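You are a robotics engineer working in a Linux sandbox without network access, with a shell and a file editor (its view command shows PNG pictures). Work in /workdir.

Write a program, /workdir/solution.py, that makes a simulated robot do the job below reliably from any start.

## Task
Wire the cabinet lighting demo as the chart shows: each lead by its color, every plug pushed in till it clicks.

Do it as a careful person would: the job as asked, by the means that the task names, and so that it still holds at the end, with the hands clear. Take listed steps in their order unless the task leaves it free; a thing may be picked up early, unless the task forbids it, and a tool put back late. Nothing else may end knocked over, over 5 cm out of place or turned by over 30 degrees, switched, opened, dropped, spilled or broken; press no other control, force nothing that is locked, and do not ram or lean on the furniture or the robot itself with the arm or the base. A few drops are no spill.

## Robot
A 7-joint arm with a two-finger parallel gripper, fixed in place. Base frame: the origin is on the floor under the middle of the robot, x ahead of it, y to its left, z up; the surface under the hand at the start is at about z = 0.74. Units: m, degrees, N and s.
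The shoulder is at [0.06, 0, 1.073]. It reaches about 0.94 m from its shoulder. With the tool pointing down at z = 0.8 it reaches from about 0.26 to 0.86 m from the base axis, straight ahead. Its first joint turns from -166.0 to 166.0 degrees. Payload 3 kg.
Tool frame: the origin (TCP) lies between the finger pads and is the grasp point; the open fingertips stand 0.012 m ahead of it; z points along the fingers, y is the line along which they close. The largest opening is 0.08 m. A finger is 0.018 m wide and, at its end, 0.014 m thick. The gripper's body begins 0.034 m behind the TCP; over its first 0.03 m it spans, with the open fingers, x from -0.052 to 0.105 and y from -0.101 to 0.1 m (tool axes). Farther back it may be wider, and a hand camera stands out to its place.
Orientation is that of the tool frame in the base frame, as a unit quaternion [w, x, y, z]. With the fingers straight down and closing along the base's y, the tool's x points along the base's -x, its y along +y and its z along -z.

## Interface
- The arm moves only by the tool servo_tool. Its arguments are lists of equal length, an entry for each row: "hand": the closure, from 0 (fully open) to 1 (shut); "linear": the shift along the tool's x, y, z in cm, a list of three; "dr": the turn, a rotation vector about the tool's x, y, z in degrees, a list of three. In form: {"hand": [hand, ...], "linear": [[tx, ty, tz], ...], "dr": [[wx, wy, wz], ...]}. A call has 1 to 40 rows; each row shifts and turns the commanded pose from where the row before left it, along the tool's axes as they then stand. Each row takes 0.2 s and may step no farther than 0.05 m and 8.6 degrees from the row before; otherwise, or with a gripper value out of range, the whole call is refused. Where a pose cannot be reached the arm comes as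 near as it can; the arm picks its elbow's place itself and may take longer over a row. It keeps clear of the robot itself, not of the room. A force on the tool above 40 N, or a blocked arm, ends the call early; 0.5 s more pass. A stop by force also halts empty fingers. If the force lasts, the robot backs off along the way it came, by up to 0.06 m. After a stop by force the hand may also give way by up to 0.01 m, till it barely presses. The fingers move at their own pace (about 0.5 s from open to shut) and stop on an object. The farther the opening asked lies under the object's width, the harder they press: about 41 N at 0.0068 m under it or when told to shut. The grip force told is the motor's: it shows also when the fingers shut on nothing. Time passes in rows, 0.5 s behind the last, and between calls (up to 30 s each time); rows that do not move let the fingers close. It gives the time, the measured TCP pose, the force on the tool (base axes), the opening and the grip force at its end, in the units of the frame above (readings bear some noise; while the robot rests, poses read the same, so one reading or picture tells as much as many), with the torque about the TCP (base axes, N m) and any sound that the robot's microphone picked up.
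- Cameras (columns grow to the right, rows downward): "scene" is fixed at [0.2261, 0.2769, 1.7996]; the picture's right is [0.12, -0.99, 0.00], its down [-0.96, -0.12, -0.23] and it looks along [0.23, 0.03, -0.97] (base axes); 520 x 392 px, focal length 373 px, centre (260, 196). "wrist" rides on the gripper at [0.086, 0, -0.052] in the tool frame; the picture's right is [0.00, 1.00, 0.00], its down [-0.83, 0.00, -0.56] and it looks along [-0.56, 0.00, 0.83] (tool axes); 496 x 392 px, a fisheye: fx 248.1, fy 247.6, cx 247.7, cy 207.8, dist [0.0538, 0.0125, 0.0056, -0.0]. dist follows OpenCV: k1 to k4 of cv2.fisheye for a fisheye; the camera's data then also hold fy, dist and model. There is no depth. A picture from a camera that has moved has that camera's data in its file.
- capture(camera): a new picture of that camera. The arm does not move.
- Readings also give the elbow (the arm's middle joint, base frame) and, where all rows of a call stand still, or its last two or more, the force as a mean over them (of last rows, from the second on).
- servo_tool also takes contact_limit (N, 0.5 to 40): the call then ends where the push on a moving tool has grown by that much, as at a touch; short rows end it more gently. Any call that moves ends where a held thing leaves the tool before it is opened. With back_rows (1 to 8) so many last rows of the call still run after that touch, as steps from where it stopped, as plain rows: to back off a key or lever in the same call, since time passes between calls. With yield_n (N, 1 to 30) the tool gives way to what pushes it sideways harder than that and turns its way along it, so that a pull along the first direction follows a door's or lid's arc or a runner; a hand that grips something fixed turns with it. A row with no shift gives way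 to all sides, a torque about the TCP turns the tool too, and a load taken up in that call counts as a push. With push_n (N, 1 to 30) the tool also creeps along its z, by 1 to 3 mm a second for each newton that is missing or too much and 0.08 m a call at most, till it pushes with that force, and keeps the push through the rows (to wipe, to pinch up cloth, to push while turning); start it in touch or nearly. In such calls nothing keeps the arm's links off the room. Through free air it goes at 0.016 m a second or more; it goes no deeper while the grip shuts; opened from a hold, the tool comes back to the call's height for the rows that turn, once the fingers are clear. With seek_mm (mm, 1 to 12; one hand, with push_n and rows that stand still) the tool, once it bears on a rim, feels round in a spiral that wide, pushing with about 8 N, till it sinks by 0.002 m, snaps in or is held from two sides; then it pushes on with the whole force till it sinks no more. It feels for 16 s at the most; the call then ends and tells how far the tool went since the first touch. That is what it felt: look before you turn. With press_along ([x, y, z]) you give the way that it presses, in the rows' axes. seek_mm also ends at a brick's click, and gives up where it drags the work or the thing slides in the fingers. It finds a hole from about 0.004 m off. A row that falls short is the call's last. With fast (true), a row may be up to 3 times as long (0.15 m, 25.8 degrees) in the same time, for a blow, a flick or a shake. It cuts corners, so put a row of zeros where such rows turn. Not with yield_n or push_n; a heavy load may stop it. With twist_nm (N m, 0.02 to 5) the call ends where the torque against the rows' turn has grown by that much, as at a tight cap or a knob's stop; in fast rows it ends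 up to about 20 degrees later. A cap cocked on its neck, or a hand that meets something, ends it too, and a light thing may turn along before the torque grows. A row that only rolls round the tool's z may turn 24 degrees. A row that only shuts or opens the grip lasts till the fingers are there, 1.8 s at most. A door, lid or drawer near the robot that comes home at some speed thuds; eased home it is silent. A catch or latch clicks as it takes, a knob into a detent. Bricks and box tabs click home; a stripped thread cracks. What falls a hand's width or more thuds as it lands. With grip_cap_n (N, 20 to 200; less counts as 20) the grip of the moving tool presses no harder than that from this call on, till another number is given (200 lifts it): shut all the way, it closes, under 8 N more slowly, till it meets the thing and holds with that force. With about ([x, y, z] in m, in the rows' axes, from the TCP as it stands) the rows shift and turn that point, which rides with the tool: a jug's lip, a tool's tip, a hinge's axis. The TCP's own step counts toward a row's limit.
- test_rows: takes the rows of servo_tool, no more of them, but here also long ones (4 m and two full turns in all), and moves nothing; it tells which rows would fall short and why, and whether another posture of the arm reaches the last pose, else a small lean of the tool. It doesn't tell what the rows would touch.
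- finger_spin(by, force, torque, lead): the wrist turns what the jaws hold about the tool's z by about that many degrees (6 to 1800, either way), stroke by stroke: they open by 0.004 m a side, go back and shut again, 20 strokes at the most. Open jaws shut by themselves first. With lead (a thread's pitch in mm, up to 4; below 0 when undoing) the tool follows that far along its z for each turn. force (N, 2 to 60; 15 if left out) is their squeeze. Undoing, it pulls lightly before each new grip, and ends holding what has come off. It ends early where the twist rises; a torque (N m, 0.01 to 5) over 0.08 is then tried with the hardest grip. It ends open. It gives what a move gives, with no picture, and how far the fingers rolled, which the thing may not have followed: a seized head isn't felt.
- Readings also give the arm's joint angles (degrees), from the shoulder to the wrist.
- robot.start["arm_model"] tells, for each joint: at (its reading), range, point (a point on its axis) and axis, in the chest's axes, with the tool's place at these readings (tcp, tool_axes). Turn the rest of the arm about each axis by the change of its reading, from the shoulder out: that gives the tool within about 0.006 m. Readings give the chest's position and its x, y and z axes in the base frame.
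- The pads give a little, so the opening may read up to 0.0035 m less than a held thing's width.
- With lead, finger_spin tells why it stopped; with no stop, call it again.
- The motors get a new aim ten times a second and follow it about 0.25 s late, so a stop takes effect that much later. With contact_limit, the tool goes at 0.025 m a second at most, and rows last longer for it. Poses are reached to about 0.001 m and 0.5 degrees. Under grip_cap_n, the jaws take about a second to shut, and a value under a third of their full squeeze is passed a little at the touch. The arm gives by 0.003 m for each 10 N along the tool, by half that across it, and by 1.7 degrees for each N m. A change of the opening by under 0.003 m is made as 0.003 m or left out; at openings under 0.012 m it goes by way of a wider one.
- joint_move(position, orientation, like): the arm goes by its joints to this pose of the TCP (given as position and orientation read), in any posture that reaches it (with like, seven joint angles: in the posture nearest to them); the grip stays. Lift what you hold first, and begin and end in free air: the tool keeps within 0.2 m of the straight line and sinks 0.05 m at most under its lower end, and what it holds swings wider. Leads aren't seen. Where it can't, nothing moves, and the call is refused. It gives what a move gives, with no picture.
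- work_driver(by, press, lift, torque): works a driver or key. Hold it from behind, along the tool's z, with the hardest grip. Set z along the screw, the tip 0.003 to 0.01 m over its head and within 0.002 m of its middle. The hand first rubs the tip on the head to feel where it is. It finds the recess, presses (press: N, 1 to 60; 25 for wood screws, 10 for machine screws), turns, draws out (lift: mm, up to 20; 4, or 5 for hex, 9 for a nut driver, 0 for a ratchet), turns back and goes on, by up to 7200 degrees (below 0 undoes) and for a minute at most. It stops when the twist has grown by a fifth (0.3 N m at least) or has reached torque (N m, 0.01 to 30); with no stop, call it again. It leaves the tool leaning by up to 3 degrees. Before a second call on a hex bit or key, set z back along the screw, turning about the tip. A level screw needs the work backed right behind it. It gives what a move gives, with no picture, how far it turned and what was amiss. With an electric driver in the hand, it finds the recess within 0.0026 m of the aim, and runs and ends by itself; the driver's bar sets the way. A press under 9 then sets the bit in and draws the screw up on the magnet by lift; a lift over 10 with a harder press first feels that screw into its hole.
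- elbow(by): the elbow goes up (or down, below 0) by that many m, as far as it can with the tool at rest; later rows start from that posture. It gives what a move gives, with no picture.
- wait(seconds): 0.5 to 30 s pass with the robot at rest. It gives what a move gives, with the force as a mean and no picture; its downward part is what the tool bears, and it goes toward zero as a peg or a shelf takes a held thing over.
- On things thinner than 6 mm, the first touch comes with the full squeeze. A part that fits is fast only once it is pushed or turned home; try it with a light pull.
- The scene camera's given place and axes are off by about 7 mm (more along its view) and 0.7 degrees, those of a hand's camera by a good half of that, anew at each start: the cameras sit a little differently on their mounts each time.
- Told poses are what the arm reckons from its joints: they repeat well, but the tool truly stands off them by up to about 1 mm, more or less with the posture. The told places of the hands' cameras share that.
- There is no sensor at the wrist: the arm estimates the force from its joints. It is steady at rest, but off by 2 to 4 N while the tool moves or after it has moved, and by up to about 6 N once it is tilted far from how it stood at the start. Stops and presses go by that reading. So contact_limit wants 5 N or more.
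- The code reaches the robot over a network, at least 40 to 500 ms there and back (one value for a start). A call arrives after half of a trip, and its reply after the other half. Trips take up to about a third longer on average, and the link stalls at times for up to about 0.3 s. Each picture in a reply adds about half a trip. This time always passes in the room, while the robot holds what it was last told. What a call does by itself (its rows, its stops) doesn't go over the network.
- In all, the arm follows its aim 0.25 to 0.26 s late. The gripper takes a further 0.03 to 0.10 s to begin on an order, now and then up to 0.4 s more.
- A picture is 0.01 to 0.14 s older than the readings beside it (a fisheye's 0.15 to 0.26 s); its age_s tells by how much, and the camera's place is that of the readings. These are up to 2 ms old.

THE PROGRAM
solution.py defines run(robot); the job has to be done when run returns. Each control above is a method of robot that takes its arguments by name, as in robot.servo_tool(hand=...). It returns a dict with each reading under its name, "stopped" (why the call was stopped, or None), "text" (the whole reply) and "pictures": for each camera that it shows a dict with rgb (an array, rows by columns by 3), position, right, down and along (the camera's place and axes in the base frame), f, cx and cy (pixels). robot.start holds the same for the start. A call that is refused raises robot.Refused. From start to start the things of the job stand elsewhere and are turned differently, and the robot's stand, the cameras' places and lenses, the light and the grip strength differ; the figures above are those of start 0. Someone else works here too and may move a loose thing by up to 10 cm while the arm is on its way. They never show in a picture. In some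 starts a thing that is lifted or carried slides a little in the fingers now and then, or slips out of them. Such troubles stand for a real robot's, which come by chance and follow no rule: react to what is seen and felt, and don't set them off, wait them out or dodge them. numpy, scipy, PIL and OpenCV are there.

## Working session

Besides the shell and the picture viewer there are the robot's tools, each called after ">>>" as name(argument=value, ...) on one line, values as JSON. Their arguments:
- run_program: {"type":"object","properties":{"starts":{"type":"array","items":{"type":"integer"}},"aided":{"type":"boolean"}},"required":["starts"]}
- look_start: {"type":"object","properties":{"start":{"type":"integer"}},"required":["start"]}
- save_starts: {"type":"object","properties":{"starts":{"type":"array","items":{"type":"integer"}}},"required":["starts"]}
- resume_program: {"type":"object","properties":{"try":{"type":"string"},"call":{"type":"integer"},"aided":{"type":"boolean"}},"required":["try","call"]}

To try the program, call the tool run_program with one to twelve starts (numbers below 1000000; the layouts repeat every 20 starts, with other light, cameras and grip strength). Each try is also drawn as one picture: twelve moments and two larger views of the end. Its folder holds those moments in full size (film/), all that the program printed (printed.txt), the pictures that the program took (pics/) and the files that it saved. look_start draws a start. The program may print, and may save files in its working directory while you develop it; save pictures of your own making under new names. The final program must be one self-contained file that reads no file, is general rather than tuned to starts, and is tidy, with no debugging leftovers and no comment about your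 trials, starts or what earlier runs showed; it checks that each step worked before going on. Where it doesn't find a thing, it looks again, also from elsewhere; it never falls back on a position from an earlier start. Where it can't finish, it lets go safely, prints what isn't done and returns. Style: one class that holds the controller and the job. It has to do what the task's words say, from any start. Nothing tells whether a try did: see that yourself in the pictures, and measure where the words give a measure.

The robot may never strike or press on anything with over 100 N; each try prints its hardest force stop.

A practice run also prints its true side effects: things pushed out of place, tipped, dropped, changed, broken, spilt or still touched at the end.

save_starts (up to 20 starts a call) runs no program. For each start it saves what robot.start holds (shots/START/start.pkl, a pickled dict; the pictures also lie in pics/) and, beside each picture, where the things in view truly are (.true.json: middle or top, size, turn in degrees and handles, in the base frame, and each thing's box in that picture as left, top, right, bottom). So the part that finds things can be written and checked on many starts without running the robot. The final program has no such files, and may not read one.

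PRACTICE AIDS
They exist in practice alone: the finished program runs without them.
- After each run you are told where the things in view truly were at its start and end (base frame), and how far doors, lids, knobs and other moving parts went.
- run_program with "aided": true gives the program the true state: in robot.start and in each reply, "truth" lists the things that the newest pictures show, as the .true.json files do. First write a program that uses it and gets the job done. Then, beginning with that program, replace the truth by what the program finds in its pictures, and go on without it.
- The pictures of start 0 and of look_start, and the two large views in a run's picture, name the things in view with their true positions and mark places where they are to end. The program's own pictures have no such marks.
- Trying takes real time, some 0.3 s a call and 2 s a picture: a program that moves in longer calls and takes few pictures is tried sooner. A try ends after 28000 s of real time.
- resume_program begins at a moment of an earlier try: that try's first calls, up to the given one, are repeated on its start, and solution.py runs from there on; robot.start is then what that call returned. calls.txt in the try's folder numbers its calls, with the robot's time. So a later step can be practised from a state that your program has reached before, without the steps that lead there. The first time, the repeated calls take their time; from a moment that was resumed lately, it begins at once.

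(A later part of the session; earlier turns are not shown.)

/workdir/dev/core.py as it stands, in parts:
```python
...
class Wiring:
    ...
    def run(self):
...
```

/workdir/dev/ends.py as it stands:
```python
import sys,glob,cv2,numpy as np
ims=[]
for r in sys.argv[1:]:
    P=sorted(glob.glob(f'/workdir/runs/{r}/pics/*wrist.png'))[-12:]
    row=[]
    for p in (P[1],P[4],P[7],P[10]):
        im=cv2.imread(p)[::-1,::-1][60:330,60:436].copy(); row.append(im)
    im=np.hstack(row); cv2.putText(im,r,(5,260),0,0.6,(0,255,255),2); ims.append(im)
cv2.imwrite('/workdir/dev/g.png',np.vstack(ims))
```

View /workdir/dev/g1.png

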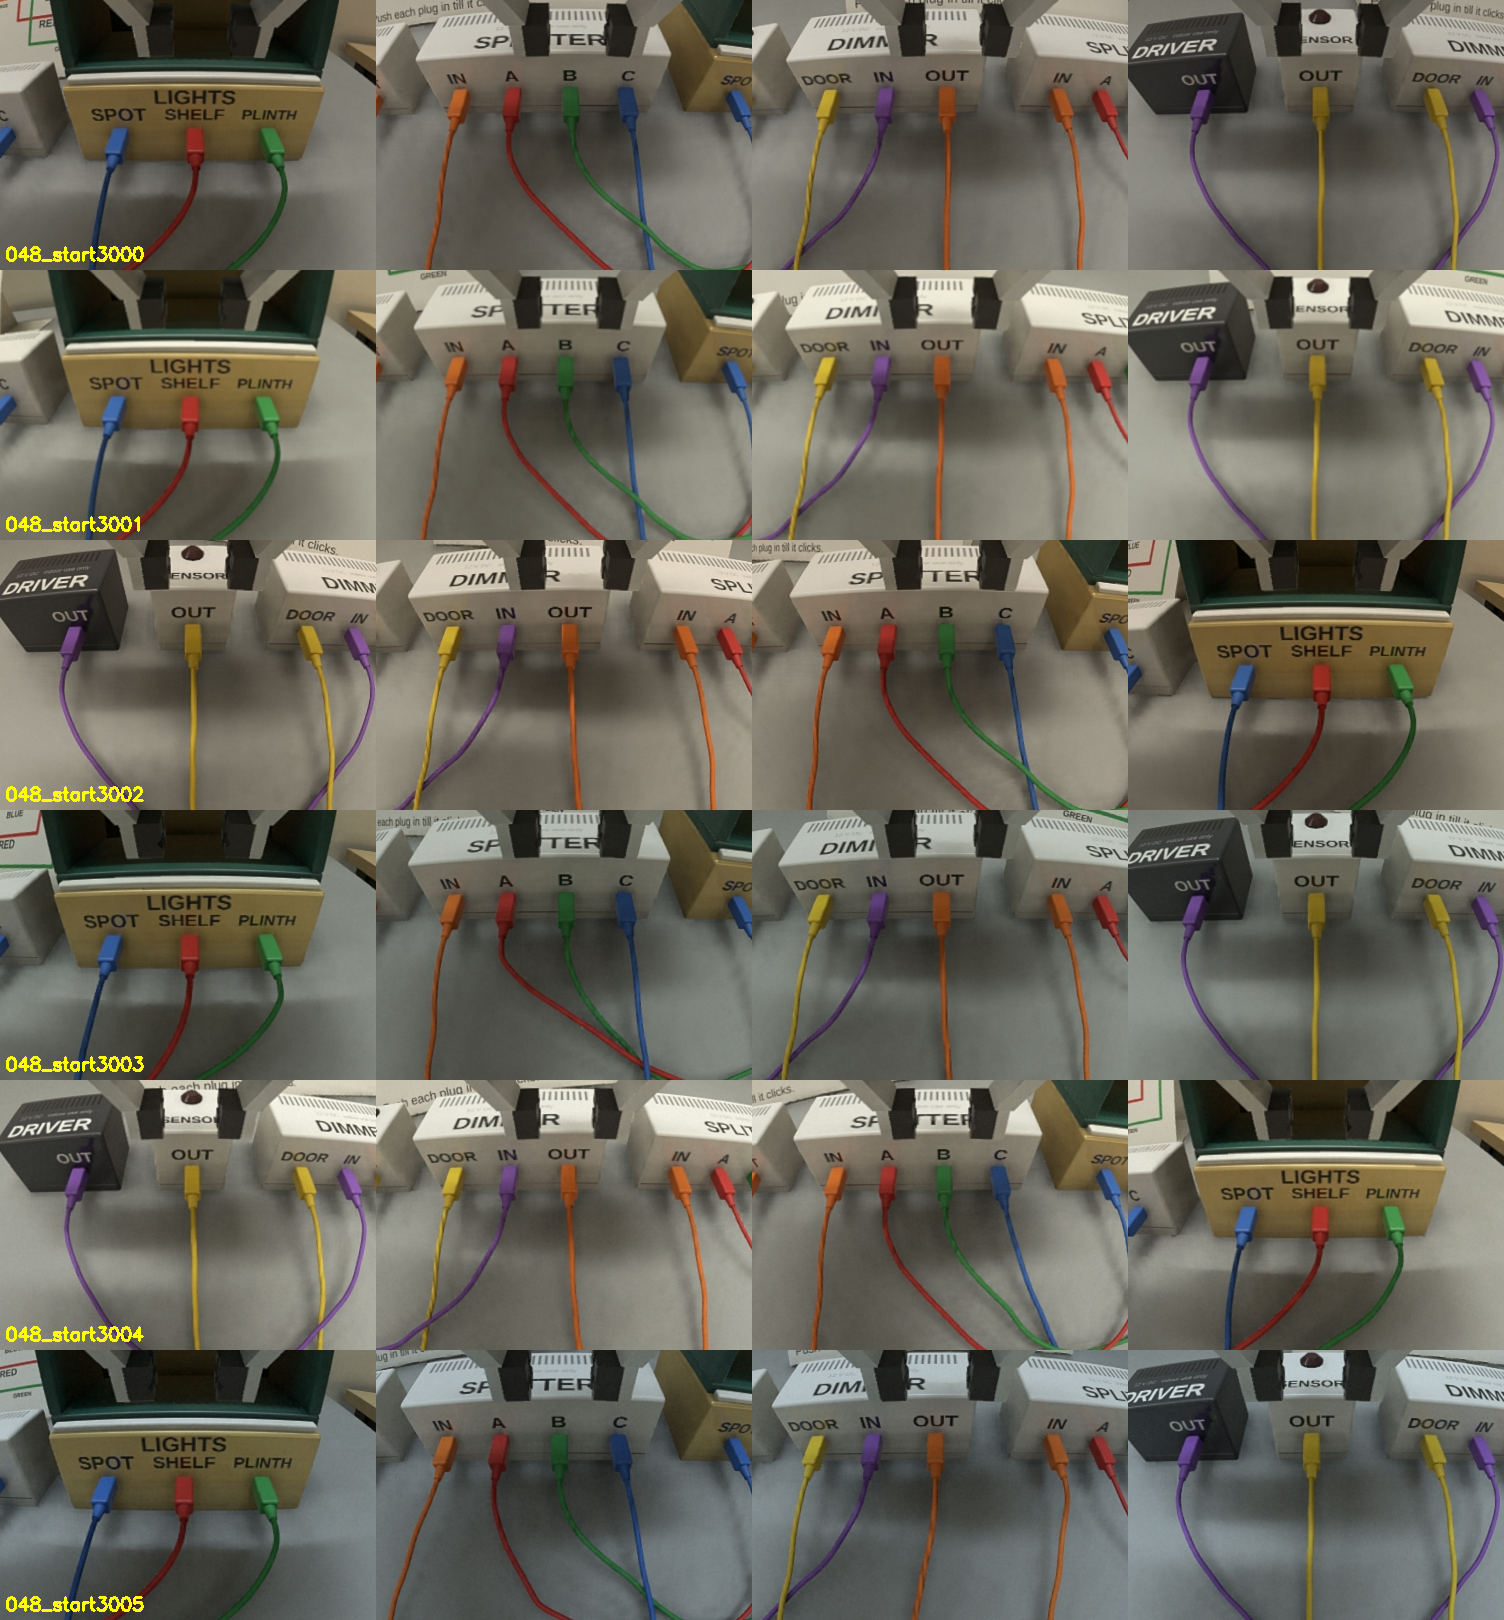

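View /workdir/dev/g.png

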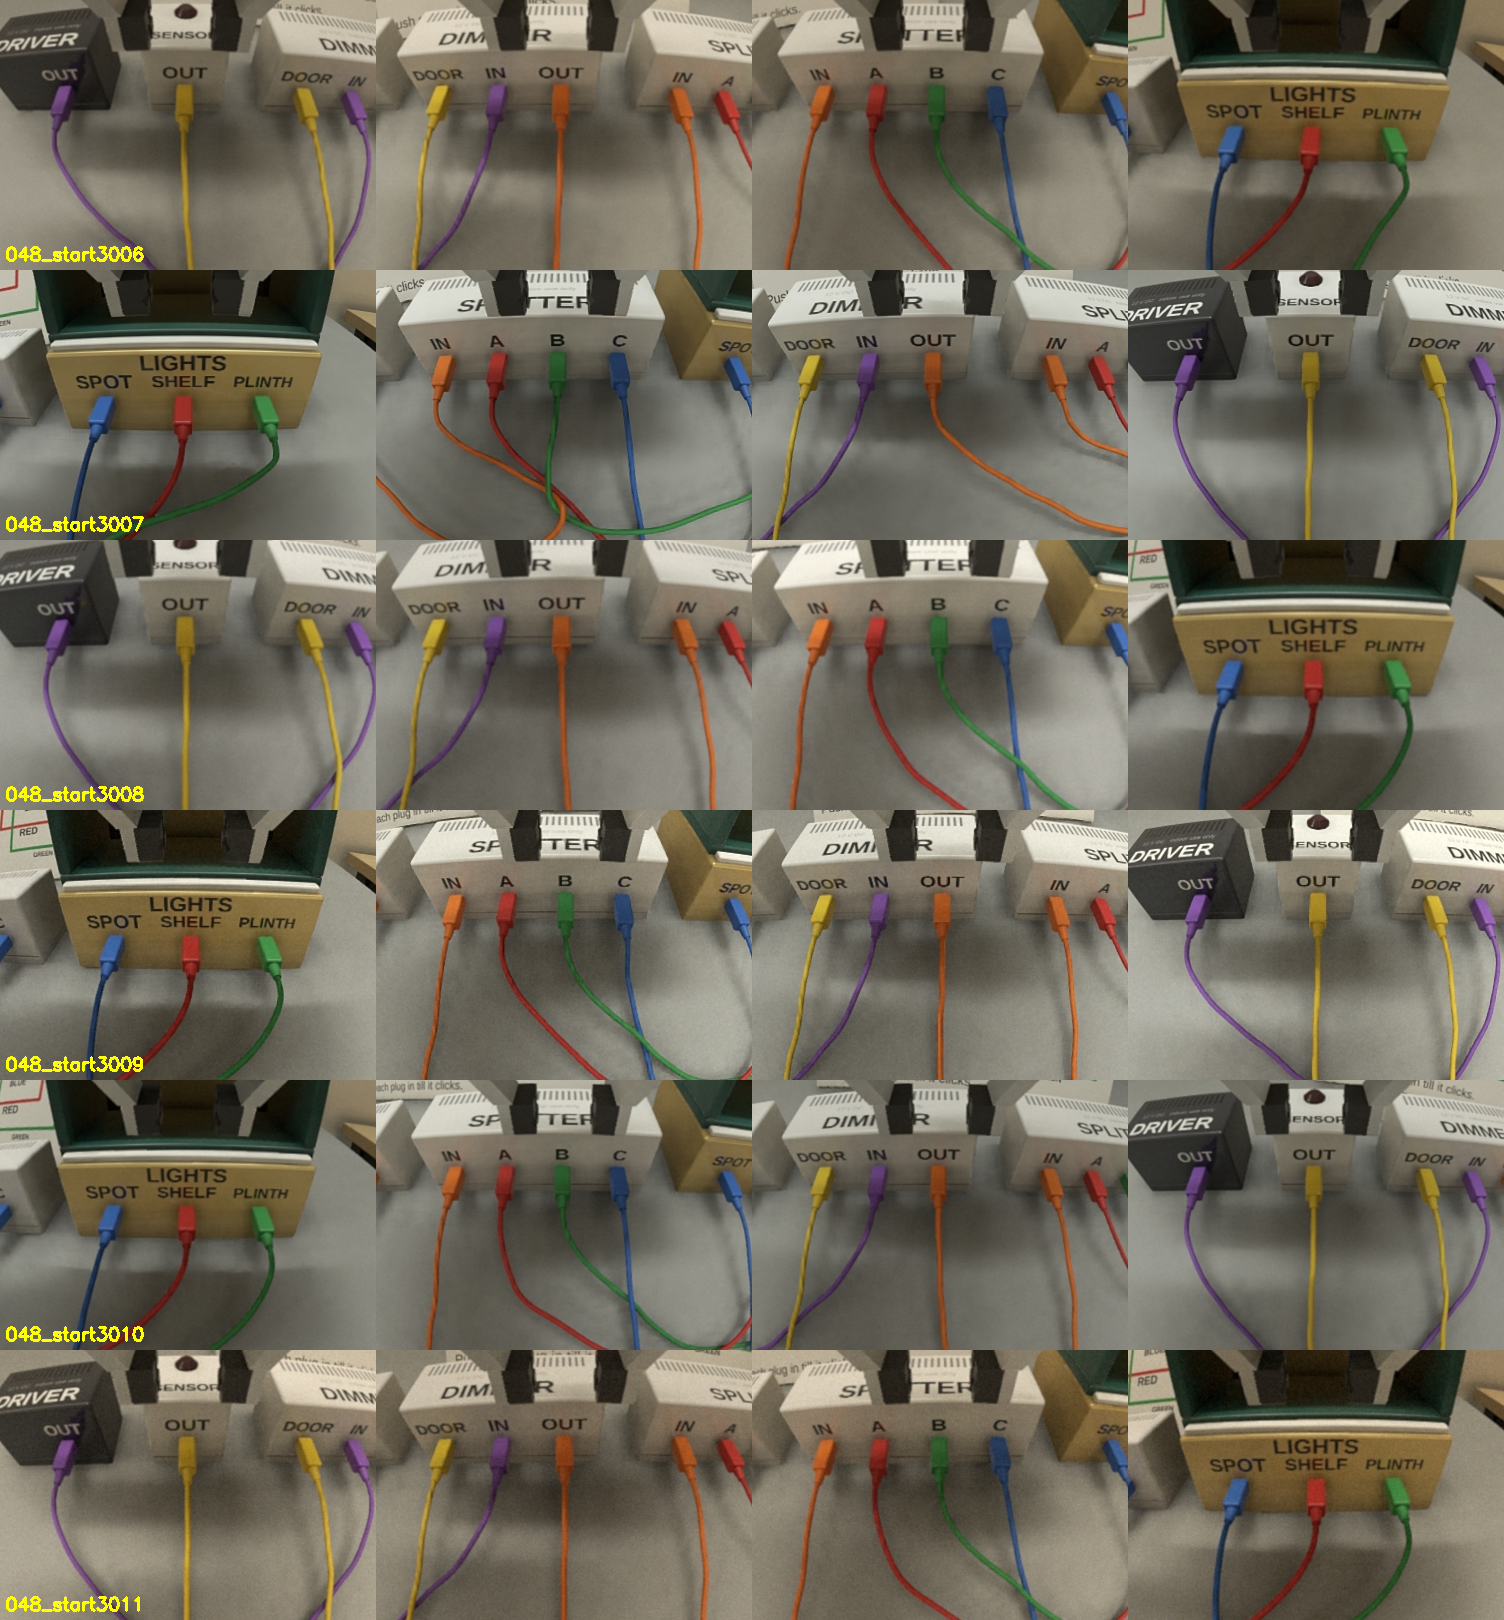

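>>> run_program(starts=[3012,3013,3014,3015,3016,3017,3018,3019,3026,3027,3037,3046])

```text
start 3012: the program ran to its end; ended at 884 s after 496 calls; force stops 0; side effects: none; picture: runs/049_start3012/film.png
truly, at the start (base frame, m): purple lead middle [0.308, 0.342, 0.743]; purple plug middle [0.389, 0.425, 0.746], turned -64.0 degrees; purple plug middle [0.425, 0.353, 0.746], turned -64.0 degrees; yellow lead middle [0.252, 0.475, 0.743]; yellow plug middle [0.325, 0.565, 0.746], turned -59.0 degrees; yellow plug middle [0.366, 0.497, 0.746], turned -59.0 degrees; orange lead middle [0.407, 0.364, 0.743]; orange plug middle [0.452, 0.472, 0.746], turned -43.0 degrees; orange plug middle [0.51, 0.418, 0.746], turned -43.0 degrees; red lead middle [0.777, -0.1, 0.743]; red plug middle [0.776, 0.017, 0.746], turned -20.0 degrees; red plug middle [0.852, -0.01, 0.746], turned -20.0 degrees; green lead middle [0.494, 0.132, 0.742]; green plug middle [0.539, 0.24, 0.746], turned -43.0 degrees; green plug middle [0.598, 0.185, 0.746], turned -43.0 degrees; blue lead middle [0.704, 0.081, 0.743]
truly, at the end (base frame, m): purple lead middle [0.411, 0.442, 0.755]; purple plug middle [0.393, 0.591, 0.77], turned -45.0 degrees; purple plug middle [0.559, 0.425, 0.77], turned -45.0 degrees; yellow lead middle [0.415, 0.417, 0.755]; yellow plug middle [0.46, 0.524, 0.77], turned -45.0 degrees; yellow plug middle [0.526, 0.458, 0.77], turned -45.0 degrees; orange lead middle [0.544, 0.287, 0.755]; orange plug middle [0.592, 0.392, 0.77], turned -45.0 degrees; orange plug middle [0.657, 0.327, 0.77], turned -46.0 degrees; red lead middle [0.712, 0.144, 0.758]; red plug middle [0.689, 0.295, 0.77], turned -45.0 degrees; red plug middle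 [0.863, 0.121, 0.77], turned -45.0 degrees; green lead middle [0.748, 0.111, 0.758]; green plug middle [0.72, 0.264, 0.77], turned -45.0 degrees; green plug middle [0.902, 0.082, 0.77], turned -45.0 degrees; blue lead middle [0.715, 0.118, 0.753]
All twelve plugs clicked in as the chart shows and are still home.

start 3013: the program ran to its end; ended at 875 s after 521 calls; force stops 0; side effects: none; picture: runs/049_start3013/film.png
truly, at the start (base frame, m): purple lead middle [0.353, 0.331, 0.743]; purple plug middle [0.434, 0.415, 0.746], turned -64.0 degrees; purple plug middle [0.469, 0.343, 0.746], turned -64.0 degrees; yellow lead middle [0.193, 0.35, 0.742]; yellow plug middle [0.258, 0.447, 0.746], turned -54.0 degrees; yellow plug middle [0.305, 0.383, 0.746], turned -54.0 degrees; orange lead middle [0.502, 0.211, 0.743]; orange plug middle [0.532, 0.324, 0.746], turned -35.0 degrees; orange plug middle [0.597, 0.278, 0.746], turned -35.0 degrees; red lead middle [0.666, -0.126, 0.742]; red plug middle [0.745, -0.04, 0.746], turned -63.0 degrees; red plug middle [0.781, -0.111, 0.746], turned -63.0 degrees; green lead middle [0.57, 0.102, 0.743]; green plug middle [0.632, 0.196, 0.746], turned -48.0 degrees; green plug middle [0.685, 0.137, 0.746], turned -48.0 degrees; blue lead middle [0.54, -0.012, 0.741]
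truly, at the end (base frame, m): purple lead middle [0.411, 0.372, 0.755]; purple plug middle [0.393, 0.52, 0.77], turned -45.0 degrees; purple plug middle [0.559, 0.354, 0.77], turned -45.0 degrees; yellow lead middle [0.415, 0.346, 0.755]; yellow plug middle [0.46, 0.453, 0.77], turned -45.0 degrees; yellow plug middle [0.526, 0.387, 0.77], turned -45.0 degrees; orange lead middle [0.547, 0.214, 0.755]; orange plug middle [0.592, 0.321, 0.77], turned -45.0 degrees; orange plug middle [0.657, 0.256, 0.77], turned -45.0 degrees; red lead middle [0.712, 0.073, 0.757]; red plug middle [0.689, 0.224, 0.77], turned -44.0 degrees; red plug middle [0.863, 0.05, 0.77], turned -45.0 degrees; green lead middle [0.748, 0.039, 0.759]; green plug middle [0.72, 0.193, 0.77], turned -44.0 degrees; green plug middle [0.902, 0.011, 0.77], turned -44.0 degrees; blue lead middle [0.702, 0.061, 0.753]
Trying again: the green plug sits too askew in the fingers.
All twelve plugs clicked in as the chart shows and are still home.

start 3014: the program ran to its end; ended at 787 s after 474 calls; force stops 0; side effects: none; picture: runs/049_start3014/film.png
truly, at the start (base frame, m): purple lead middle [0.27, 0.396, 0.743]; purple plug middle [0.335, 0.503, 0.746], turned -69.0 degrees; purple plug middle [0.364, 0.428, 0.746], turned -69.0 degrees; yellow lead middle [0.179, 0.384, 0.743]; yellow plug middle [0.177, 0.501, 0.746], turned -19.0 degrees; yellow plug middle [0.252, 0.475, 0.746], turned -19.0 degrees; orange lead middle [0.416, 0.246, 0.743]; orange plug middle [0.422, 0.363, 0.746], turned -23.0 degrees; orange plug middle [0.496, 0.331, 0.746], turned -23.0 degrees; red lead middle [0.729, -0.045, 0.743]; red plug middle [0.78, 0.06, 0.746], turned -46.0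 degrees; red plug middle [0.836, 0.002, 0.746], turned -46.0 degrees; green lead middle [0.521, 0.179, 0.743]; green plug middle [0.57, 0.285, 0.746], turned -45.0 degrees; green plug middle [0.627, 0.229, 0.746], turned -45.0 degrees; blue lead middle [0.616, 0.071, 0.743]
truly, at the end (base frame, m): purple lead middle [0.348, 0.438, 0.755]; purple plug middle [0.322, 0.591, 0.77], turned -45.0 degrees; purple plug middle [0.488, 0.425, 0.77], turned -45.0 degrees; yellow lead middle [0.345, 0.416, 0.755]; yellow plug middle [0.389, 0.524, 0.77], turned -45.0 degrees; yellow plug middle [0.455, 0.458, 0.77], turned -45.0 degrees; orange lead middle [0.476, 0.284, 0.755]; orange plug middle [0.522, 0.391, 0.77], turned -45.0 degrees; orange plug middle [0.587, 0.326, 0.77], turned -45.0 degrees; red lead middle [0.639, 0.145, 0.759]; red plug middle [0.618, 0.295, 0.77], turned -45.0 degrees; red plug middle [0.792, 0.121, 0.77], turned -46.0 degrees; green lead middle [0.678, 0.11, 0.758]; green plug middle [0.649, 0.264, 0.77], turned -44.0 degrees; green plug middle [0.831, 0.082, 0.77], turned -46.0 degrees; blue lead middle [0.644, 0.119, 0.753]
All twelve plugs clicked in as the chart shows and are still home.

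start 3015: the program ran to its end; ended at 893 s after 494 calls; force stops 0; side effects: none; picture: runs/049_start3015/film.png
truly, at the start (base frame, m): purple lead middle [0.364, 0.384, 0.743]; purple plug middle [0.363, 0.501, 0.746], turned -20.0 degrees; purple plug middle [0.439, 0.474, 0.746], turned -20.0 degrees; yellow lead middle [0.238, 0.478, 0.743]; yellow plug middle [0.282, 0.586, 0.746], turned -42.0 degrees; yellow plug middle [0.341, 0.532, 0.746], turned -42.0 degrees; orange lead middle [0.485, 0.334, 0.743]; orange plug middle [0.53, 0.441, 0.746], turned -43.0 degrees; orange plug middle [0.589, 0.387, 0.746], turned -43.0 degrees; red lead middle [0.731, 0.036, 0.743]; red plug middle [0.821, 0.109, 0.746], turned -71.0 degrees; red plug middle [0.847, 0.033, 0.746], turned -71.0 degrees; green lead middle [0.467, 0.228, 0.743]; green plug middle [0.474, 0.344, 0.746], turned -23.0 degrees; green plug middle [0.548, 0.313, 0.746], turned -24.0 degrees; blue lead middle [0.555, 0.14, 0.742]
truly, at the end (base frame, m): purple lead middle [0.41, 0.513, 0.755]; purple plug middle [0.393, 0.662, 0.77], turned -45.0 degrees; purple plug middle [0.559, 0.496, 0.77], turned -45.0 degrees; yellow lead middle [0.415, 0.487, 0.755]; yellow plug middle [0.46, 0.594, 0.77], turned -45.0 degrees; yellow plug middle [0.526, 0.529, 0.77], turned -45.0 degrees; orange lead middle [0.547, 0.355, 0.756]; orange plug middle [0.592, 0.462, 0.77], turned -45.0 degrees; orange plug middle [0.657, 0.397, 0.77], turned -45.0 degrees; red lead middle [0.712, 0.215, 0.758]; red plug middle [0.689, 0.366, 0.77], turned -45.0 degrees; red plug middle [0.863, 0.191, 0.771], turned -45.0 degrees; green lead middle [0.748, 0.182, 0.758]; green plug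 middle [0.72, 0.335, 0.77], turned -45.0 degrees; green plug middle [0.902, 0.153, 0.77], turned -46.0 degrees; blue lead middle [0.716, 0.188, 0.753]
All twelve plugs clicked in as the chart shows and are still home.

start 3016: the program ran to its end; ended at 778 s after 527 calls; force stops 0; side effects: none; picture: runs/049_start3016/film.png
truly, at the start (base frame, m): purple lead middle [0.365, 0.255, 0.743]; purple plug middle [0.419, 0.357, 0.746], turned -52.0 degrees; purple plug middle [0.474, 0.3, 0.746], turned -50.0 degrees; yellow lead middle [0.273, 0.485, 0.743]; yellow plug middle [0.288, 0.601, 0.746], turned -27.0 degrees; yellow plug middle [0.359, 0.564, 0.746], turned -27.0 degrees; orange lead middle [0.416, 0.283, 0.743]; orange plug middle [0.499, 0.365, 0.746], turned -66.0 degrees; orange plug middle [0.531, 0.29, 0.746], turned -62.0 degrees; red lead middle [0.808, -0.045, 0.743]; red plug middle [0.799, 0.071, 0.746], turned -16.0 degrees; red plug middle [0.876, 0.05, 0.746], turned -16.0 degrees; green lead middle [0.555, 0.231, 0.743]; green plug middle [0.622, 0.326, 0.746], turned -56.0 degrees; green plug middle [0.668, 0.26, 0.746], turned -56.0 degrees; blue lead middle [0.618, 0.066, 0.743]
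truly, at the end (base frame, m): purple lead middle [0.411, 0.443, 0.754]; purple plug middle [0.393, 0.591, 0.77], turned -45.0 degrees; purple plug middle [0.559, 0.425, 0.77], turned -45.0 degrees; yellow lead middle [0.415, 0.416, 0.755]; yellow plug middle [0.46, 0.524, 0.77], turned -45.0 degrees; yellow plug middle [0.526, 0.458, 0.77], turned -45.0 degrees; orange lead middle [0.547, 0.284, 0.755]; orange plug middle [0.592, 0.391, 0.77], turned -45.0 degrees; orange plug middle [0.657, 0.326, 0.77], turned -45.0 degrees; red lead middle [0.712, 0.144, 0.757]; red plug middle [0.689, 0.295, 0.77], turned -45.0 degrees; red plug middle [0.863, 0.121, 0.77], turned -45.0 degrees; green lead middle [0.748, 0.111, 0.758]; green plug middle [0.72, 0.264, 0.77], turned -45.0 degrees; green plug middle [0.902, 0.082, 0.77], turned -44.0 degrees; blue lead middle [0.713, 0.12, 0.753]
All twelve plugs clicked in as the chart shows and are still home.

start 3017: the program ran to its end; ended at 782 s after 513 calls; force stops 0; side effects: none; picture: runs/049_start3017/film.png
truly, at the start (base frame, m): purple lead middle [0.274, 0.485, 0.744]; purple plug middle [0.357, 0.568, 0.746], turned -68.0 degrees; purple plug middle [0.387, 0.494, 0.746], turned -68.0 degrees; yellow lead middle [0.185, 0.422, 0.742]; yellow plug middle [0.231, 0.529, 0.746], turned -43.0 degrees; yellow plug middle [0.289, 0.474, 0.746], turned -43.0 degrees; orange lead middle [0.376, 0.305, 0.744]; orange plug middle [0.424, 0.412, 0.746], turned -48.0 degrees; orange plug middle [0.481, 0.354, 0.746], turned -46.0 degrees; red lead middle [0.585, 0.082, 0.744]; red plug middle [0.69, 0.134, 0.746], turned -84.0 degrees; red plug middle [0.699, 0.054, 0.746], turned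 -83.0 degrees; green lead middle [0.412, 0.326, 0.743]; green plug middle [0.486, 0.419, 0.746], turned -59.0 degrees; green plug middle [0.523, 0.348, 0.746], turned -54.0 degrees; blue lead middle [0.546, 0.082, 0.742]
truly, at the end (base frame, m): purple lead middle [0.342, 0.512, 0.754]; purple plug middle [0.322, 0.662, 0.77], turned -45.0 degrees; purple plug middle [0.488, 0.496, 0.77], turned -45.0 degrees; yellow lead middle [0.344, 0.487, 0.756]; yellow plug middle [0.389, 0.594, 0.77], turned -45.0 degrees; yellow plug middle [0.455, 0.529, 0.77], turned -45.0 degrees; orange lead middle [0.479, 0.352, 0.755]; orange plug middle [0.522, 0.462, 0.77], turned -45.0 degrees; orange plug middle [0.587, 0.397, 0.77], turned -45.0 degrees; red lead middle [0.639, 0.218, 0.758]; red plug middle [0.618, 0.366, 0.77], turned -45.0 degrees; red plug middle [0.792, 0.191, 0.77], turned -46.0 degrees; green lead middle [0.677, 0.182, 0.759]; green plug middle [0.649, 0.335, 0.77], turned -45.0 degrees; green plug middle [0.831, 0.153, 0.77], turned -45.0 degrees; blue lead middle [0.647, 0.186, 0.753]
All twelve plugs clicked in as the chart shows and are still home.

start 3018: the program ran to its end; ended at 1029 s after 545 calls; force stops 0; side effects: none; picture: runs/049_start3018/film.png
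truly, at the start (base frame, m): purple lead middle [0.365, 0.363, 0.743]; purple plug middle [0.387, 0.478, 0.746], turned -31.0 degrees; purple plug middle [0.456, 0.437, 0.746], turned -31.0 degrees; yellow lead middle [0.189, 0.481, 0.743]; yellow plug middle [0.282, 0.552, 0.746], turned -73.0 degrees; yellow plug middle [0.305, 0.475, 0.746], turned -73.0 degrees; orange lead middle [0.443, 0.287, 0.743]; orange plug middle [0.511, 0.383, 0.746], turned -55.0 degrees; orange plug middle [0.555, 0.315, 0.746], turned -52.0 degrees; red lead middle [0.702, -0.095, 0.742]; red plug middle [0.757, 0.008, 0.746], turned -48.0 degrees; red plug middle [0.811, -0.052, 0.746], turned -48.0 degrees; green lead middle [0.431, 0.184, 0.742]; green plug middle [0.487, 0.287, 0.746], turned -52.0 degrees; green plug middle [0.541, 0.224, 0.746], turned -48.0 degrees; blue lead middle [0.658, 0.052, 0.743]
truly, at the end (base frame, m): purple lead middle [0.411, 0.443, 0.755]; purple plug middle [0.393, 0.591, 0.77], turned -45.0 degrees; purple plug middle [0.559, 0.425, 0.77], turned -45.0 degrees; yellow lead middle [0.415, 0.417, 0.756]; yellow plug middle [0.46, 0.524, 0.77], turned -45.0 degrees; yellow plug middle [0.526, 0.458, 0.77], turned -45.0 degrees; orange lead middle [0.547, 0.284, 0.756]; orange plug middle [0.592, 0.391, 0.77], turned -45.0 degrees; orange plug middle [0.657, 0.326, 0.77], turned -45.0 degrees; red lead middle [0.711, 0.144, 0.758]; red plug middle [0.689, 0.295, 0.77], turned -45.0 degrees; red plug middle [0.863, 0.121, 0.77], turned -46.0 degrees; green lead middle [0.748, 0.111, 0.758]; green plug middle [0.72, 0.264, 0.77], turned -45.0 degrees; green plug middle [0.902, 0.082, 0.769], turned -45.0 degrees; blue lead middle [0.713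, 0.12, 0.753]
Trying again: the fingers met something on their way down.
All twelve plugs clicked in as the chart shows and are still home.

start 3019: the program ran to its end; ended at 922 s after 570 calls; force stops 0; side effects: none; picture: runs/049_start3019/film.png
truly, at the start (base frame, m): purple lead middle [0.26, 0.33, 0.743]; purple plug middle [0.344, 0.411, 0.746], turned -66.0 degrees; purple plug middle [0.377, 0.338, 0.746], turned -66.0 degrees; yellow lead middle [0.137, 0.391, 0.742]; yellow plug middle [0.231, 0.46, 0.746], turned -74.0 degrees; yellow plug middle [0.253, 0.383, 0.746], turned -74.0 degrees; orange lead middle [0.41, 0.2, 0.743]; orange plug middle [0.438, 0.313, 0.746], turned -34.0 degrees; orange plug middle [0.504, 0.269, 0.746], turned -34.0 degrees; red lead middle [0.795, -0.092, 0.743]; red plug middle [0.786, 0.024, 0.746], turned -16.0 degrees; red plug middle [0.863, 0.003, 0.746], turned -15.0 degrees; green lead middle [0.55, 0.15, 0.743]; green plug middle [0.584, 0.261, 0.746], turned -37.0 degrees; green plug middle [0.648, 0.213, 0.746], turned -37.0 degrees; blue lead middle [0.603, 0.041, 0.743]
truly, at the end (base frame, m): purple lead middle [0.376, 0.407, 0.755]; purple plug middle [0.358, 0.555, 0.771], turned -45.0 degrees; purple plug middle [0.524, 0.389, 0.77], turned -45.0 degrees; yellow lead middle [0.38, 0.381, 0.755]; yellow plug middle [0.425, 0.488, 0.77], turned -45.0 degrees; yellow plug middle [0.491, 0.423, 0.77], turned -45.0 degrees; orange lead middle [0.512, 0.249, 0.756]; orange plug middle [0.557, 0.356, 0.77], turned -45.0 degrees; orange plug middle [0.622, 0.291, 0.77], turned -45.0 degrees; red lead middle [0.677, 0.108, 0.759]; red plug middle [0.653, 0.26,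 0.77], turned -45.0 degrees; red plug middle [0.828, 0.085, 0.77], turned -45.0 degrees; green lead middle [0.712, 0.076, 0.757]; green plug middle [0.684, 0.228, 0.77], turned -44.0 degrees; green plug middle [0.866, 0.046, 0.769], turned -45.0 degrees; blue lead middle [0.679, 0.084, 0.753]
Trying again: the fingers met something on their way down.
All twelve plugs clicked in as the chart shows and are still home.

start 3026: the program ran to its end; ended at 809 s after 545 calls; force stops 0; side effects: none; picture: runs/049_start3026/film.png
truly, at the start (base frame, m): purple lead middle [0.265, 0.493, 0.744]; purple plug middle [0.351, 0.573, 0.746], turned -64.0 degrees; purple plug middle [0.381, 0.499, 0.746], turned -69.0 degrees; yellow lead middle [0.225, 0.583, 0.744]; yellow plug middle [0.227, 0.703, 0.746], turned -19.0 degrees; yellow plug middle [0.299, 0.67, 0.746], turned -23.0 degrees; orange lead middle [0.368, 0.454, 0.743]; orange plug middle [0.442, 0.544, 0.746], turned -60.0 degrees; orange plug middle [0.483, 0.475, 0.746], turned -60.0 degrees; red lead middle [0.635, 0.04, 0.742]; red plug middle [0.684, 0.146, 0.746], turned -45.0 degrees; red plug middle [0.741, 0.09, 0.746], turned -45.0 degrees; green lead middle [0.585, 0.245, 0.743]; green plug middle [0.582, 0.362, 0.746], turned -19.0 degrees; green plug middle [0.658, 0.337, 0.746], turned -18.0 degrees; blue lead middle [0.571, 0.165, 0.744]
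truly, at the end (base frame, m): purple lead middle [0.376, 0.548, 0.755]; purple plug middle [0.358, 0.697, 0.77], turned -45.0 degrees; purple plug middle [0.524, 0.531, 0.77], turned -45.0 degrees; yellow lead middle [0.379, 0.524, 0.755]; yellow plug middle [0.425, 0.63, 0.77], turned -45.0 degrees; yellow plug middle [0.491, 0.564, 0.77], turned -45.0 degrees; orange lead middle [0.506, 0.396, 0.755]; orange plug middle [0.556, 0.498, 0.77], turned -47.0 degrees; orange plug middle [0.622, 0.433, 0.77], turned -46.0 degrees; red lead middle [0.674, 0.253, 0.755]; red plug middle [0.653, 0.401, 0.77], turned -44.0 degrees; red plug middle [0.827, 0.227, 0.77], turned -47.0 degrees; green lead middle [0.714, 0.217, 0.757]; green plug middle [0.684, 0.37, 0.77], turned -45.0 degrees; green plug middle [0.867, 0.188, 0.77], turned -45.0 degrees; blue lead middle [0.683, 0.222, 0.753]
All twelve plugs clicked in as the chart shows and are still home.

start 3027: the program ran to its end; ended at 763 s after 519 calls; force stops 0; side effects: none; picture: runs/049_start3027/film.png
truly, at the start (base frame, m): purple lead middle [0.313, 0.391, 0.743]; purple plug middle [0.359, 0.51, 0.746], turned -31.0 degrees; purple plug middle [0.413, 0.434, 0.746], turned -42.0 degrees; yellow lead middle [0.234, 0.597, 0.743]; yellow plug middle [0.322, 0.674, 0.746], turned -69.0 degrees; yellow plug middle [0.351, 0.599, 0.746], turned -69.0 degrees; orange lead middle [0.398, 0.339, 0.743]; orange plug middle [0.463, 0.431, 0.746], turned -52.0 degrees; orange plug middle [0.512, 0.372, 0.746], turned -57.0 degrees; red lead middle [0.787, 0.026, 0.743]; red plug middle [0.774, 0.142, 0.746], turned -14.0 degrees; red plug middle [0.852, 0.122, 0.746], turned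 -14.0 degrees; green lead middle [0.514, 0.32, 0.743]; green plug middle [0.593, 0.411, 0.746], turned -65.0 degrees; green plug middle [0.626, 0.338, 0.746], turned -65.0 degrees; blue lead middle [0.607, 0.068, 0.742]
truly, at the end (base frame, m): purple lead middle [0.411, 0.513, 0.755]; purple plug middle [0.393, 0.662, 0.77], turned -45.0 degrees; purple plug middle [0.559, 0.496, 0.77], turned -45.0 degrees; yellow lead middle [0.415, 0.487, 0.755]; yellow plug middle [0.46, 0.594, 0.77], turned -45.0 degrees; yellow plug middle [0.526, 0.529, 0.77], turned -45.0 degrees; orange lead middle [0.548, 0.355, 0.753]; orange plug middle [0.592, 0.462, 0.77], turned -45.0 degrees; orange plug middle [0.657, 0.397, 0.769], turned -45.0 degrees; red lead middle [0.709, 0.217, 0.757]; red plug middle [0.689, 0.366, 0.77], turned -44.0 degrees; red plug middle [0.863, 0.192, 0.77], turned -47.0 degrees; green lead middle [0.75, 0.18, 0.758]; green plug middle [0.72, 0.335, 0.77], turned -45.0 degrees; green plug middle [0.902, 0.152, 0.77], turned -45.0 degrees; blue lead middle [0.719, 0.186, 0.752]
All twelve plugs clicked in as the chart shows and are still home.

start 3037: the program ran to its end; ended at 836 s after 511 calls; force stops 0; side effects: none; picture: runs/049_start3037/film.png
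truly, at the start (base frame, m): purple lead middle [0.274, 0.485, 0.744]; purple plug middle [0.357, 0.568, 0.746], turned -68.0 degrees; purple plug middle [0.387, 0.494, 0.746], turned -68.0 degrees; yellow lead middle [0.185, 0.422, 0.742]; yellow plug middle [0.231, 0.529, 0.746], turned -43.0 degrees; yellow plug middle [0.289, 0.474, 0.746], turned -43.0 degrees; orange lead middle [0.376, 0.305, 0.744]; orange plug middle [0.424, 0.412, 0.746], turned -48.0 degrees; orange plug middle [0.481, 0.354, 0.746], turned -46.0 degrees; red lead middle [0.585, 0.082, 0.744]; red plug middle [0.69, 0.134, 0.746], turned -84.0 degrees; red plug middle [0.699, 0.054, 0.746], turned -83.0 degrees; green lead middle [0.412, 0.326, 0.743]; green plug middle [0.486, 0.419, 0.746], turned -59.0 degrees; green plug middle [0.522, 0.348, 0.746], turned -54.0 degrees; blue lead middle [0.546, 0.082, 0.742]
truly, at the end (base frame, m): purple lead middle [0.342, 0.512, 0.754]; purple plug middle [0.322, 0.662, 0.77], turned -45.0 degrees; purple plug middle [0.488, 0.495, 0.77], turned -45.0 degrees; yellow lead middle [0.344, 0.487, 0.755]; yellow plug middle [0.389, 0.594, 0.77], turned -45.0 degrees; yellow plug middle [0.455, 0.529, 0.77], turned -45.0 degrees; orange lead middle [0.479, 0.352, 0.755]; orange plug middle [0.522, 0.462, 0.77], turned -45.0 degrees; orange plug middle [0.587, 0.397, 0.77], turned -45.0 degrees; red lead middle [0.639, 0.218, 0.758]; red plug middle [0.618, 0.366, 0.77], turned -45.0 degrees; red plug middle [0.792, 0.191, 0.77], turned -45.0 degrees; green lead middle [0.678, 0.182, 0.758]; green plug middle [0.649, 0.335, 0.77], turned -45.0 degrees; green plug middle [0.831, 0.152, 0.77], turned -45.0 degrees; blue lead middle [0.644,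 0.189, 0.752]
All twelve plugs clicked in as the chart shows and are still home.

start 3046: the program ran to its end; ended at 974 s after 640 calls; force stops 0; side effects: none; picture: runs/049_start3046/film.png
truly, at the start (base frame, m): purple lead middle [0.265, 0.493, 0.744]; purple plug middle [0.351, 0.573, 0.746], turned -64.0 degrees; purple plug middle [0.381, 0.499, 0.746], turned -69.0 degrees; yellow lead middle [0.225, 0.583, 0.744]; yellow plug middle [0.227, 0.703, 0.746], turned -19.0 degrees; yellow plug middle [0.299, 0.67, 0.746], turned -23.0 degrees; orange lead middle [0.368, 0.454, 0.743]; orange plug middle [0.442, 0.544, 0.746], turned -60.0 degrees; orange plug middle [0.483, 0.475, 0.746], turned -60.0 degrees; red lead middle [0.635, 0.04, 0.742]; red plug middle [0.684, 0.146, 0.746], turned -45.0 degrees; red plug middle [0.741, 0.09, 0.746], turned -45.0 degrees; green lead middle [0.585, 0.245, 0.743]; green plug middle [0.582, 0.362, 0.746], turned -19.0 degrees; green plug middle [0.658, 0.337, 0.746], turned -18.0 degrees; blue lead middle [0.571, 0.165, 0.744]
truly, at the end (base frame, m): purple lead middle [0.378, 0.545, 0.755]; purple plug middle [0.358, 0.696, 0.77], turned -42.0 degrees; purple plug middle [0.524, 0.531, 0.77], turned -46.0 degrees; yellow lead middle [0.378, 0.524, 0.755]; yellow plug middle [0.425, 0.63, 0.77], turned -46.0 degrees; yellow plug middle [0.49, 0.564, 0.77], turned -45.0 degrees; orange lead middle [0.511, 0.391, 0.755]; orange plug middle [0.557, 0.498, 0.77], turned -45.0 degrees; orange plug middle [0.622, 0.432, 0.771], turned -45.0 degrees; red lead middle [0.674, 0.252, 0.755]; red plug middle [0.653, 0.401, 0.77], turned -44.0 degrees; red plug middle [0.827, 0.227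, 0.77], turned -46.0 degrees; green lead middle [0.715, 0.217, 0.756]; green plug middle [0.684, 0.37, 0.77], turned -45.0 degrees; green plug middle [0.867, 0.188, 0.77], turned -45.0 degrees; blue lead middle [0.683, 0.222, 0.753]
All twelve plugs clicked in as the chart shows and are still home.
```

```bash
cd /workdir; head -5 runs/048_start3006/calls.txt; ls runs/048_start3006/pics/*.png | wc -l; python3 - <<'E'
import glob,cv2,numpy as np
P=sorted(glob.glob('/workdir/runs/048_start3006/pics/*wrist.png'))
S=P[-48:-12]
ims=[]
for p in S:
    im=cv2.resize(cv2.imread(p)[::-1,::-1],(248,196),interpolation=cv2.INTER_AREA); cv2.putText(im,p.split('/')[-1][:3],(5,190),0,0.5,(0,255,255),1); ims.append(im)
cv2.imwrite('/workdir/dev/g.png',np.vstack([np.hstack(ims[i:i+6]) for i in range(0,36,6)]))
E
```

```text
1 2.4 s joint_move
2 3.5 s wait
3 3.5 s capture
4 5.7 s joint_move
5 6.7 s wait
134
```

View /workdir/dev/g.png

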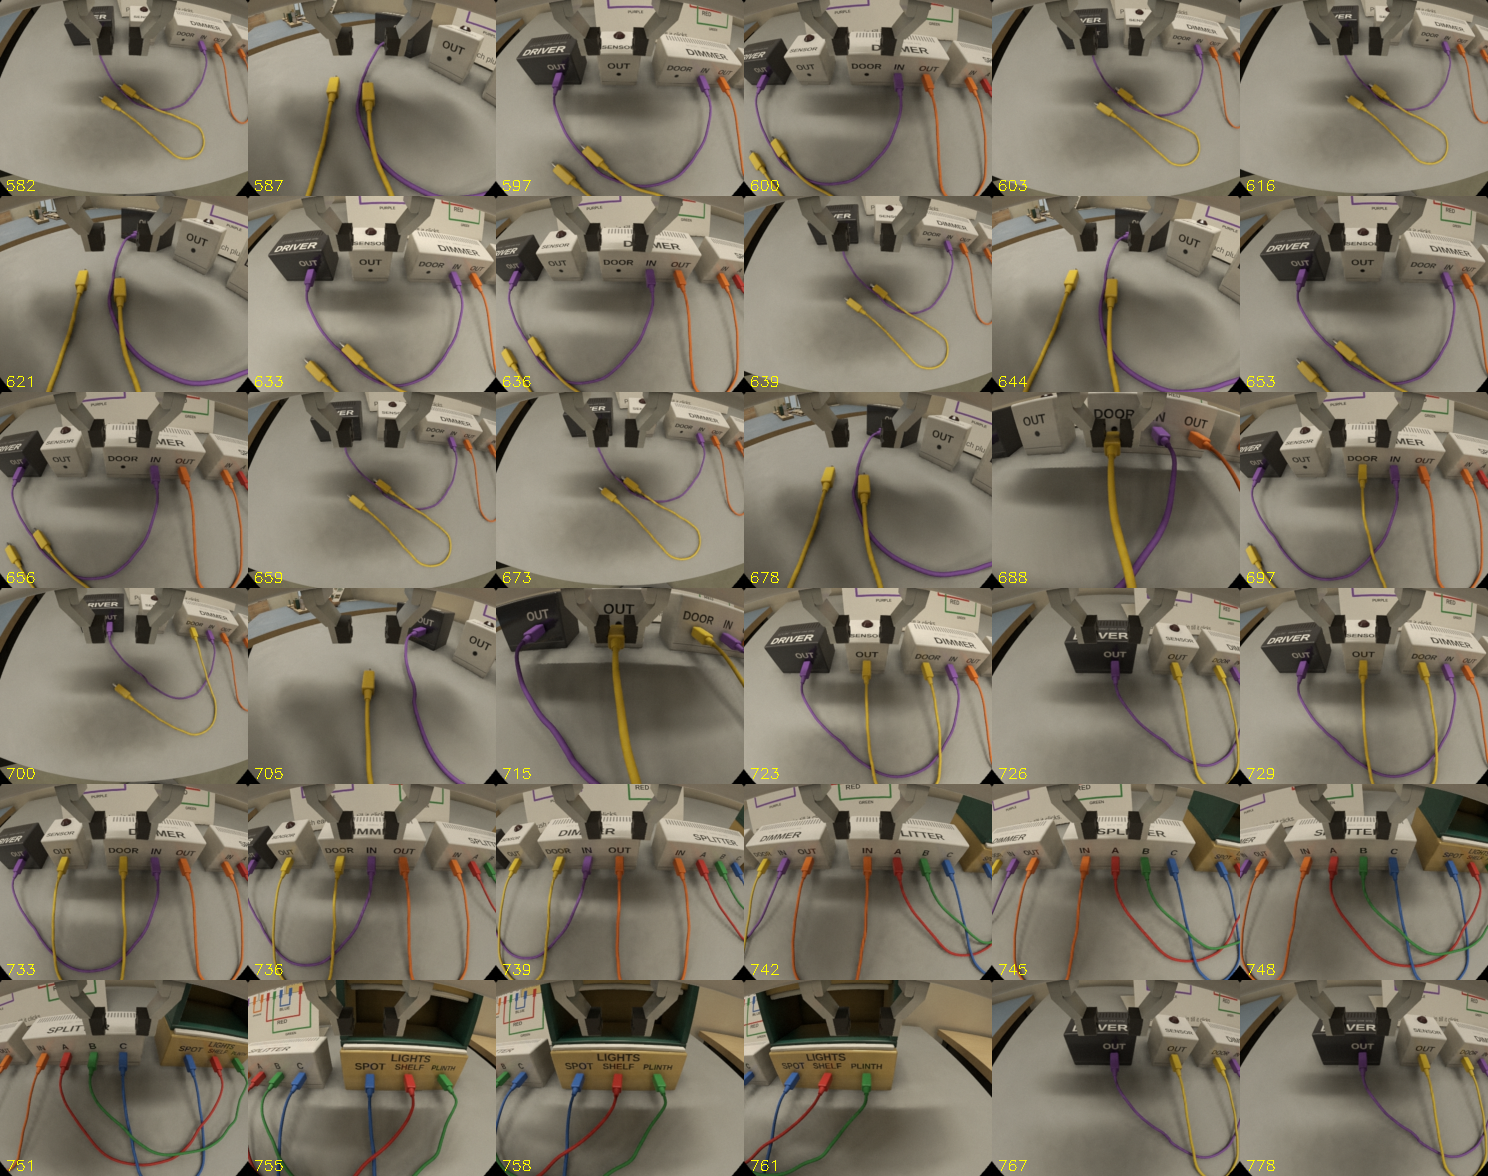

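```bash
cd /workdir && sed -i 's/ims.append(im)$/ims.append(cv2.resize(im,None,fx=0.62,fy=0.62,interpolation=cv2.INTER_AREA))/' dev/ends.py && python3 - <<'E'
import subprocess,cv2,numpy as np
out=[]
for L in (('3012','3013','3014','3015','3016','3017'),('3018','3019','3026','3027','3037','3046')):
    subprocess.run(['python3','dev/ends.py']+['049_start'+x for x in L]); out.append(cv2.imread('dev/g.png'))
cv2.imwrite('dev/g.png',np.hstack(out))
E
sed -n '470,640p' runs/048_start3006/calls.txt | awk '{printf "%s:%s:%s ", $1,$2,substr($4,1,5)}' | fold -w 200
```

```text
470:746.7:joint 471:748.6:servo 472:751.5:servo 473:753.2:servo 474:754.2:servo 475:755.7:servo 476:757.7:joint 477:758.7:wait 478:758.8:captu 479:759.9:joint 480:760.9:wait 481:761.0:captu 482:763.3:
joint 483:764.3:wait 484:764.4:captu 485:767.4:servo 486:768.6:joint 487:770.0:joint 488:772.0:servo 489:774.9:servo 490:776.6:servo 491:777.6:servo 492:779.2:servo 493:780.8:joint 494:781.9:wait 495:
781.9:captu 496:783.1:joint 497:784.2:wait 498:784.2:captu 499:786.6:joint 500:787.6:wait 501:787.7:captu 502:790.8:servo 503:792.0:joint 504:793.2:joint 505:794.5:joint 506:796.5:servo 507:798.9:serv
o 508:800.1:servo 509:801.0:servo 510:806.8:servo 511:807.9:servo 512:809.9:servo 513:811.5:joint 514:813.0:joint 515:814.0:wait 516:814.1:captu 517:816.1:joint 518:817.1:wait 519:817.2:captu 520:820.
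4:servo 521:821.8:joint 522:823.0:joint 523:825.0:servo 524:827.7:servo 525:828.7:servo 526:834.0:servo 527:835.0:servo 528:837.0:servo 529:838.2:joint 530:839.5:joint 531:840.5:wait 532:840.6:captu 5
33:842.8:servo 534:844.2:joint 535:845.7:joint 536:846.8:wait 537:846.8:captu 538:849.0:servo 539:851.8:servo 540:857.5:servo 541:858.7:servo 542:860.8:servo 543:862.3:joint 544:863.6:joint 545:864.7:
wait 546:864.7:captu 547:866.0:joint 548:867.0:wait 549:867.1:captu 550:869.1:joint 551:870.1:wait 552:870.2:captu 553:873.1:servo 554:874.4:joint 555:875.9:joint 556:877.8:servo 557:880.6:servo 558:8
81.5:servo 559:884.5:servo 560:885.6:servo 561:887.6:servo 562:889.1:joint 563:890.4:joint 564:891.4:wait 565:891.5:captu 566:893.6:servo 567:895.0:joint 568:896.5:joint 569:897.5:wait 570:897.6:captu
 571:899.8:servo 572:902.6:servo 573:905.5:servo 574:906.2:servo 575:907.1:servo 576:908.3:servo 577:910.2:servo 578:911.7:joint 579:913.0:joint 580:914.0:wait 581:914.1:captu 582:915.1:joint 583:916.
2:wait 584:916.2:captu 585:917.6:joint 586:918.7:wait 587:918.7:captu 588:920.7:servo 589:922.1:joint 590:923.6:joint 591:924.7:wait 592:924.8:captu 593:927.2:servo 594:929.9:servo 595:935.7:servo 596
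:936.9:servo 597:938.8:servo 598:940.3:joint 599:941.6:joint 600:942.7:wait 601:942.8:captu 602:944.6:joint 603:945.6:wait 604:945.7:captu 605:947.7:joint 606:948.7:wait 607:948.8:captu 608:951.8:serv
o 609:953.1:joint 610:954.5:joint 611:956.5:servo 612:959.0:servo 613:960.0:servo 614:963.1:servo 615:964.5:servo 616:966.5:servo 617:968.0:joint 618:969.2:joint 619:970.3:wait 620:970.3:captu 621:972
.5:servo 622:973.8:joint 623:975.3:joint 624:976.4:wait 625:976.4:captu 626:978.9:servo 627:981.4:servo 628:983.0:servo 629:985.5:servo 630:988.3:servo 631:991.1:servo 632:993.8:servo 633:995.6:servo 
634:996.6:wait 635:996.7:captu 636:998.3:servo 637:1001.2:servo 638:1005.3:servo 639:1006.3:servo 640:1007.8:servo 
```

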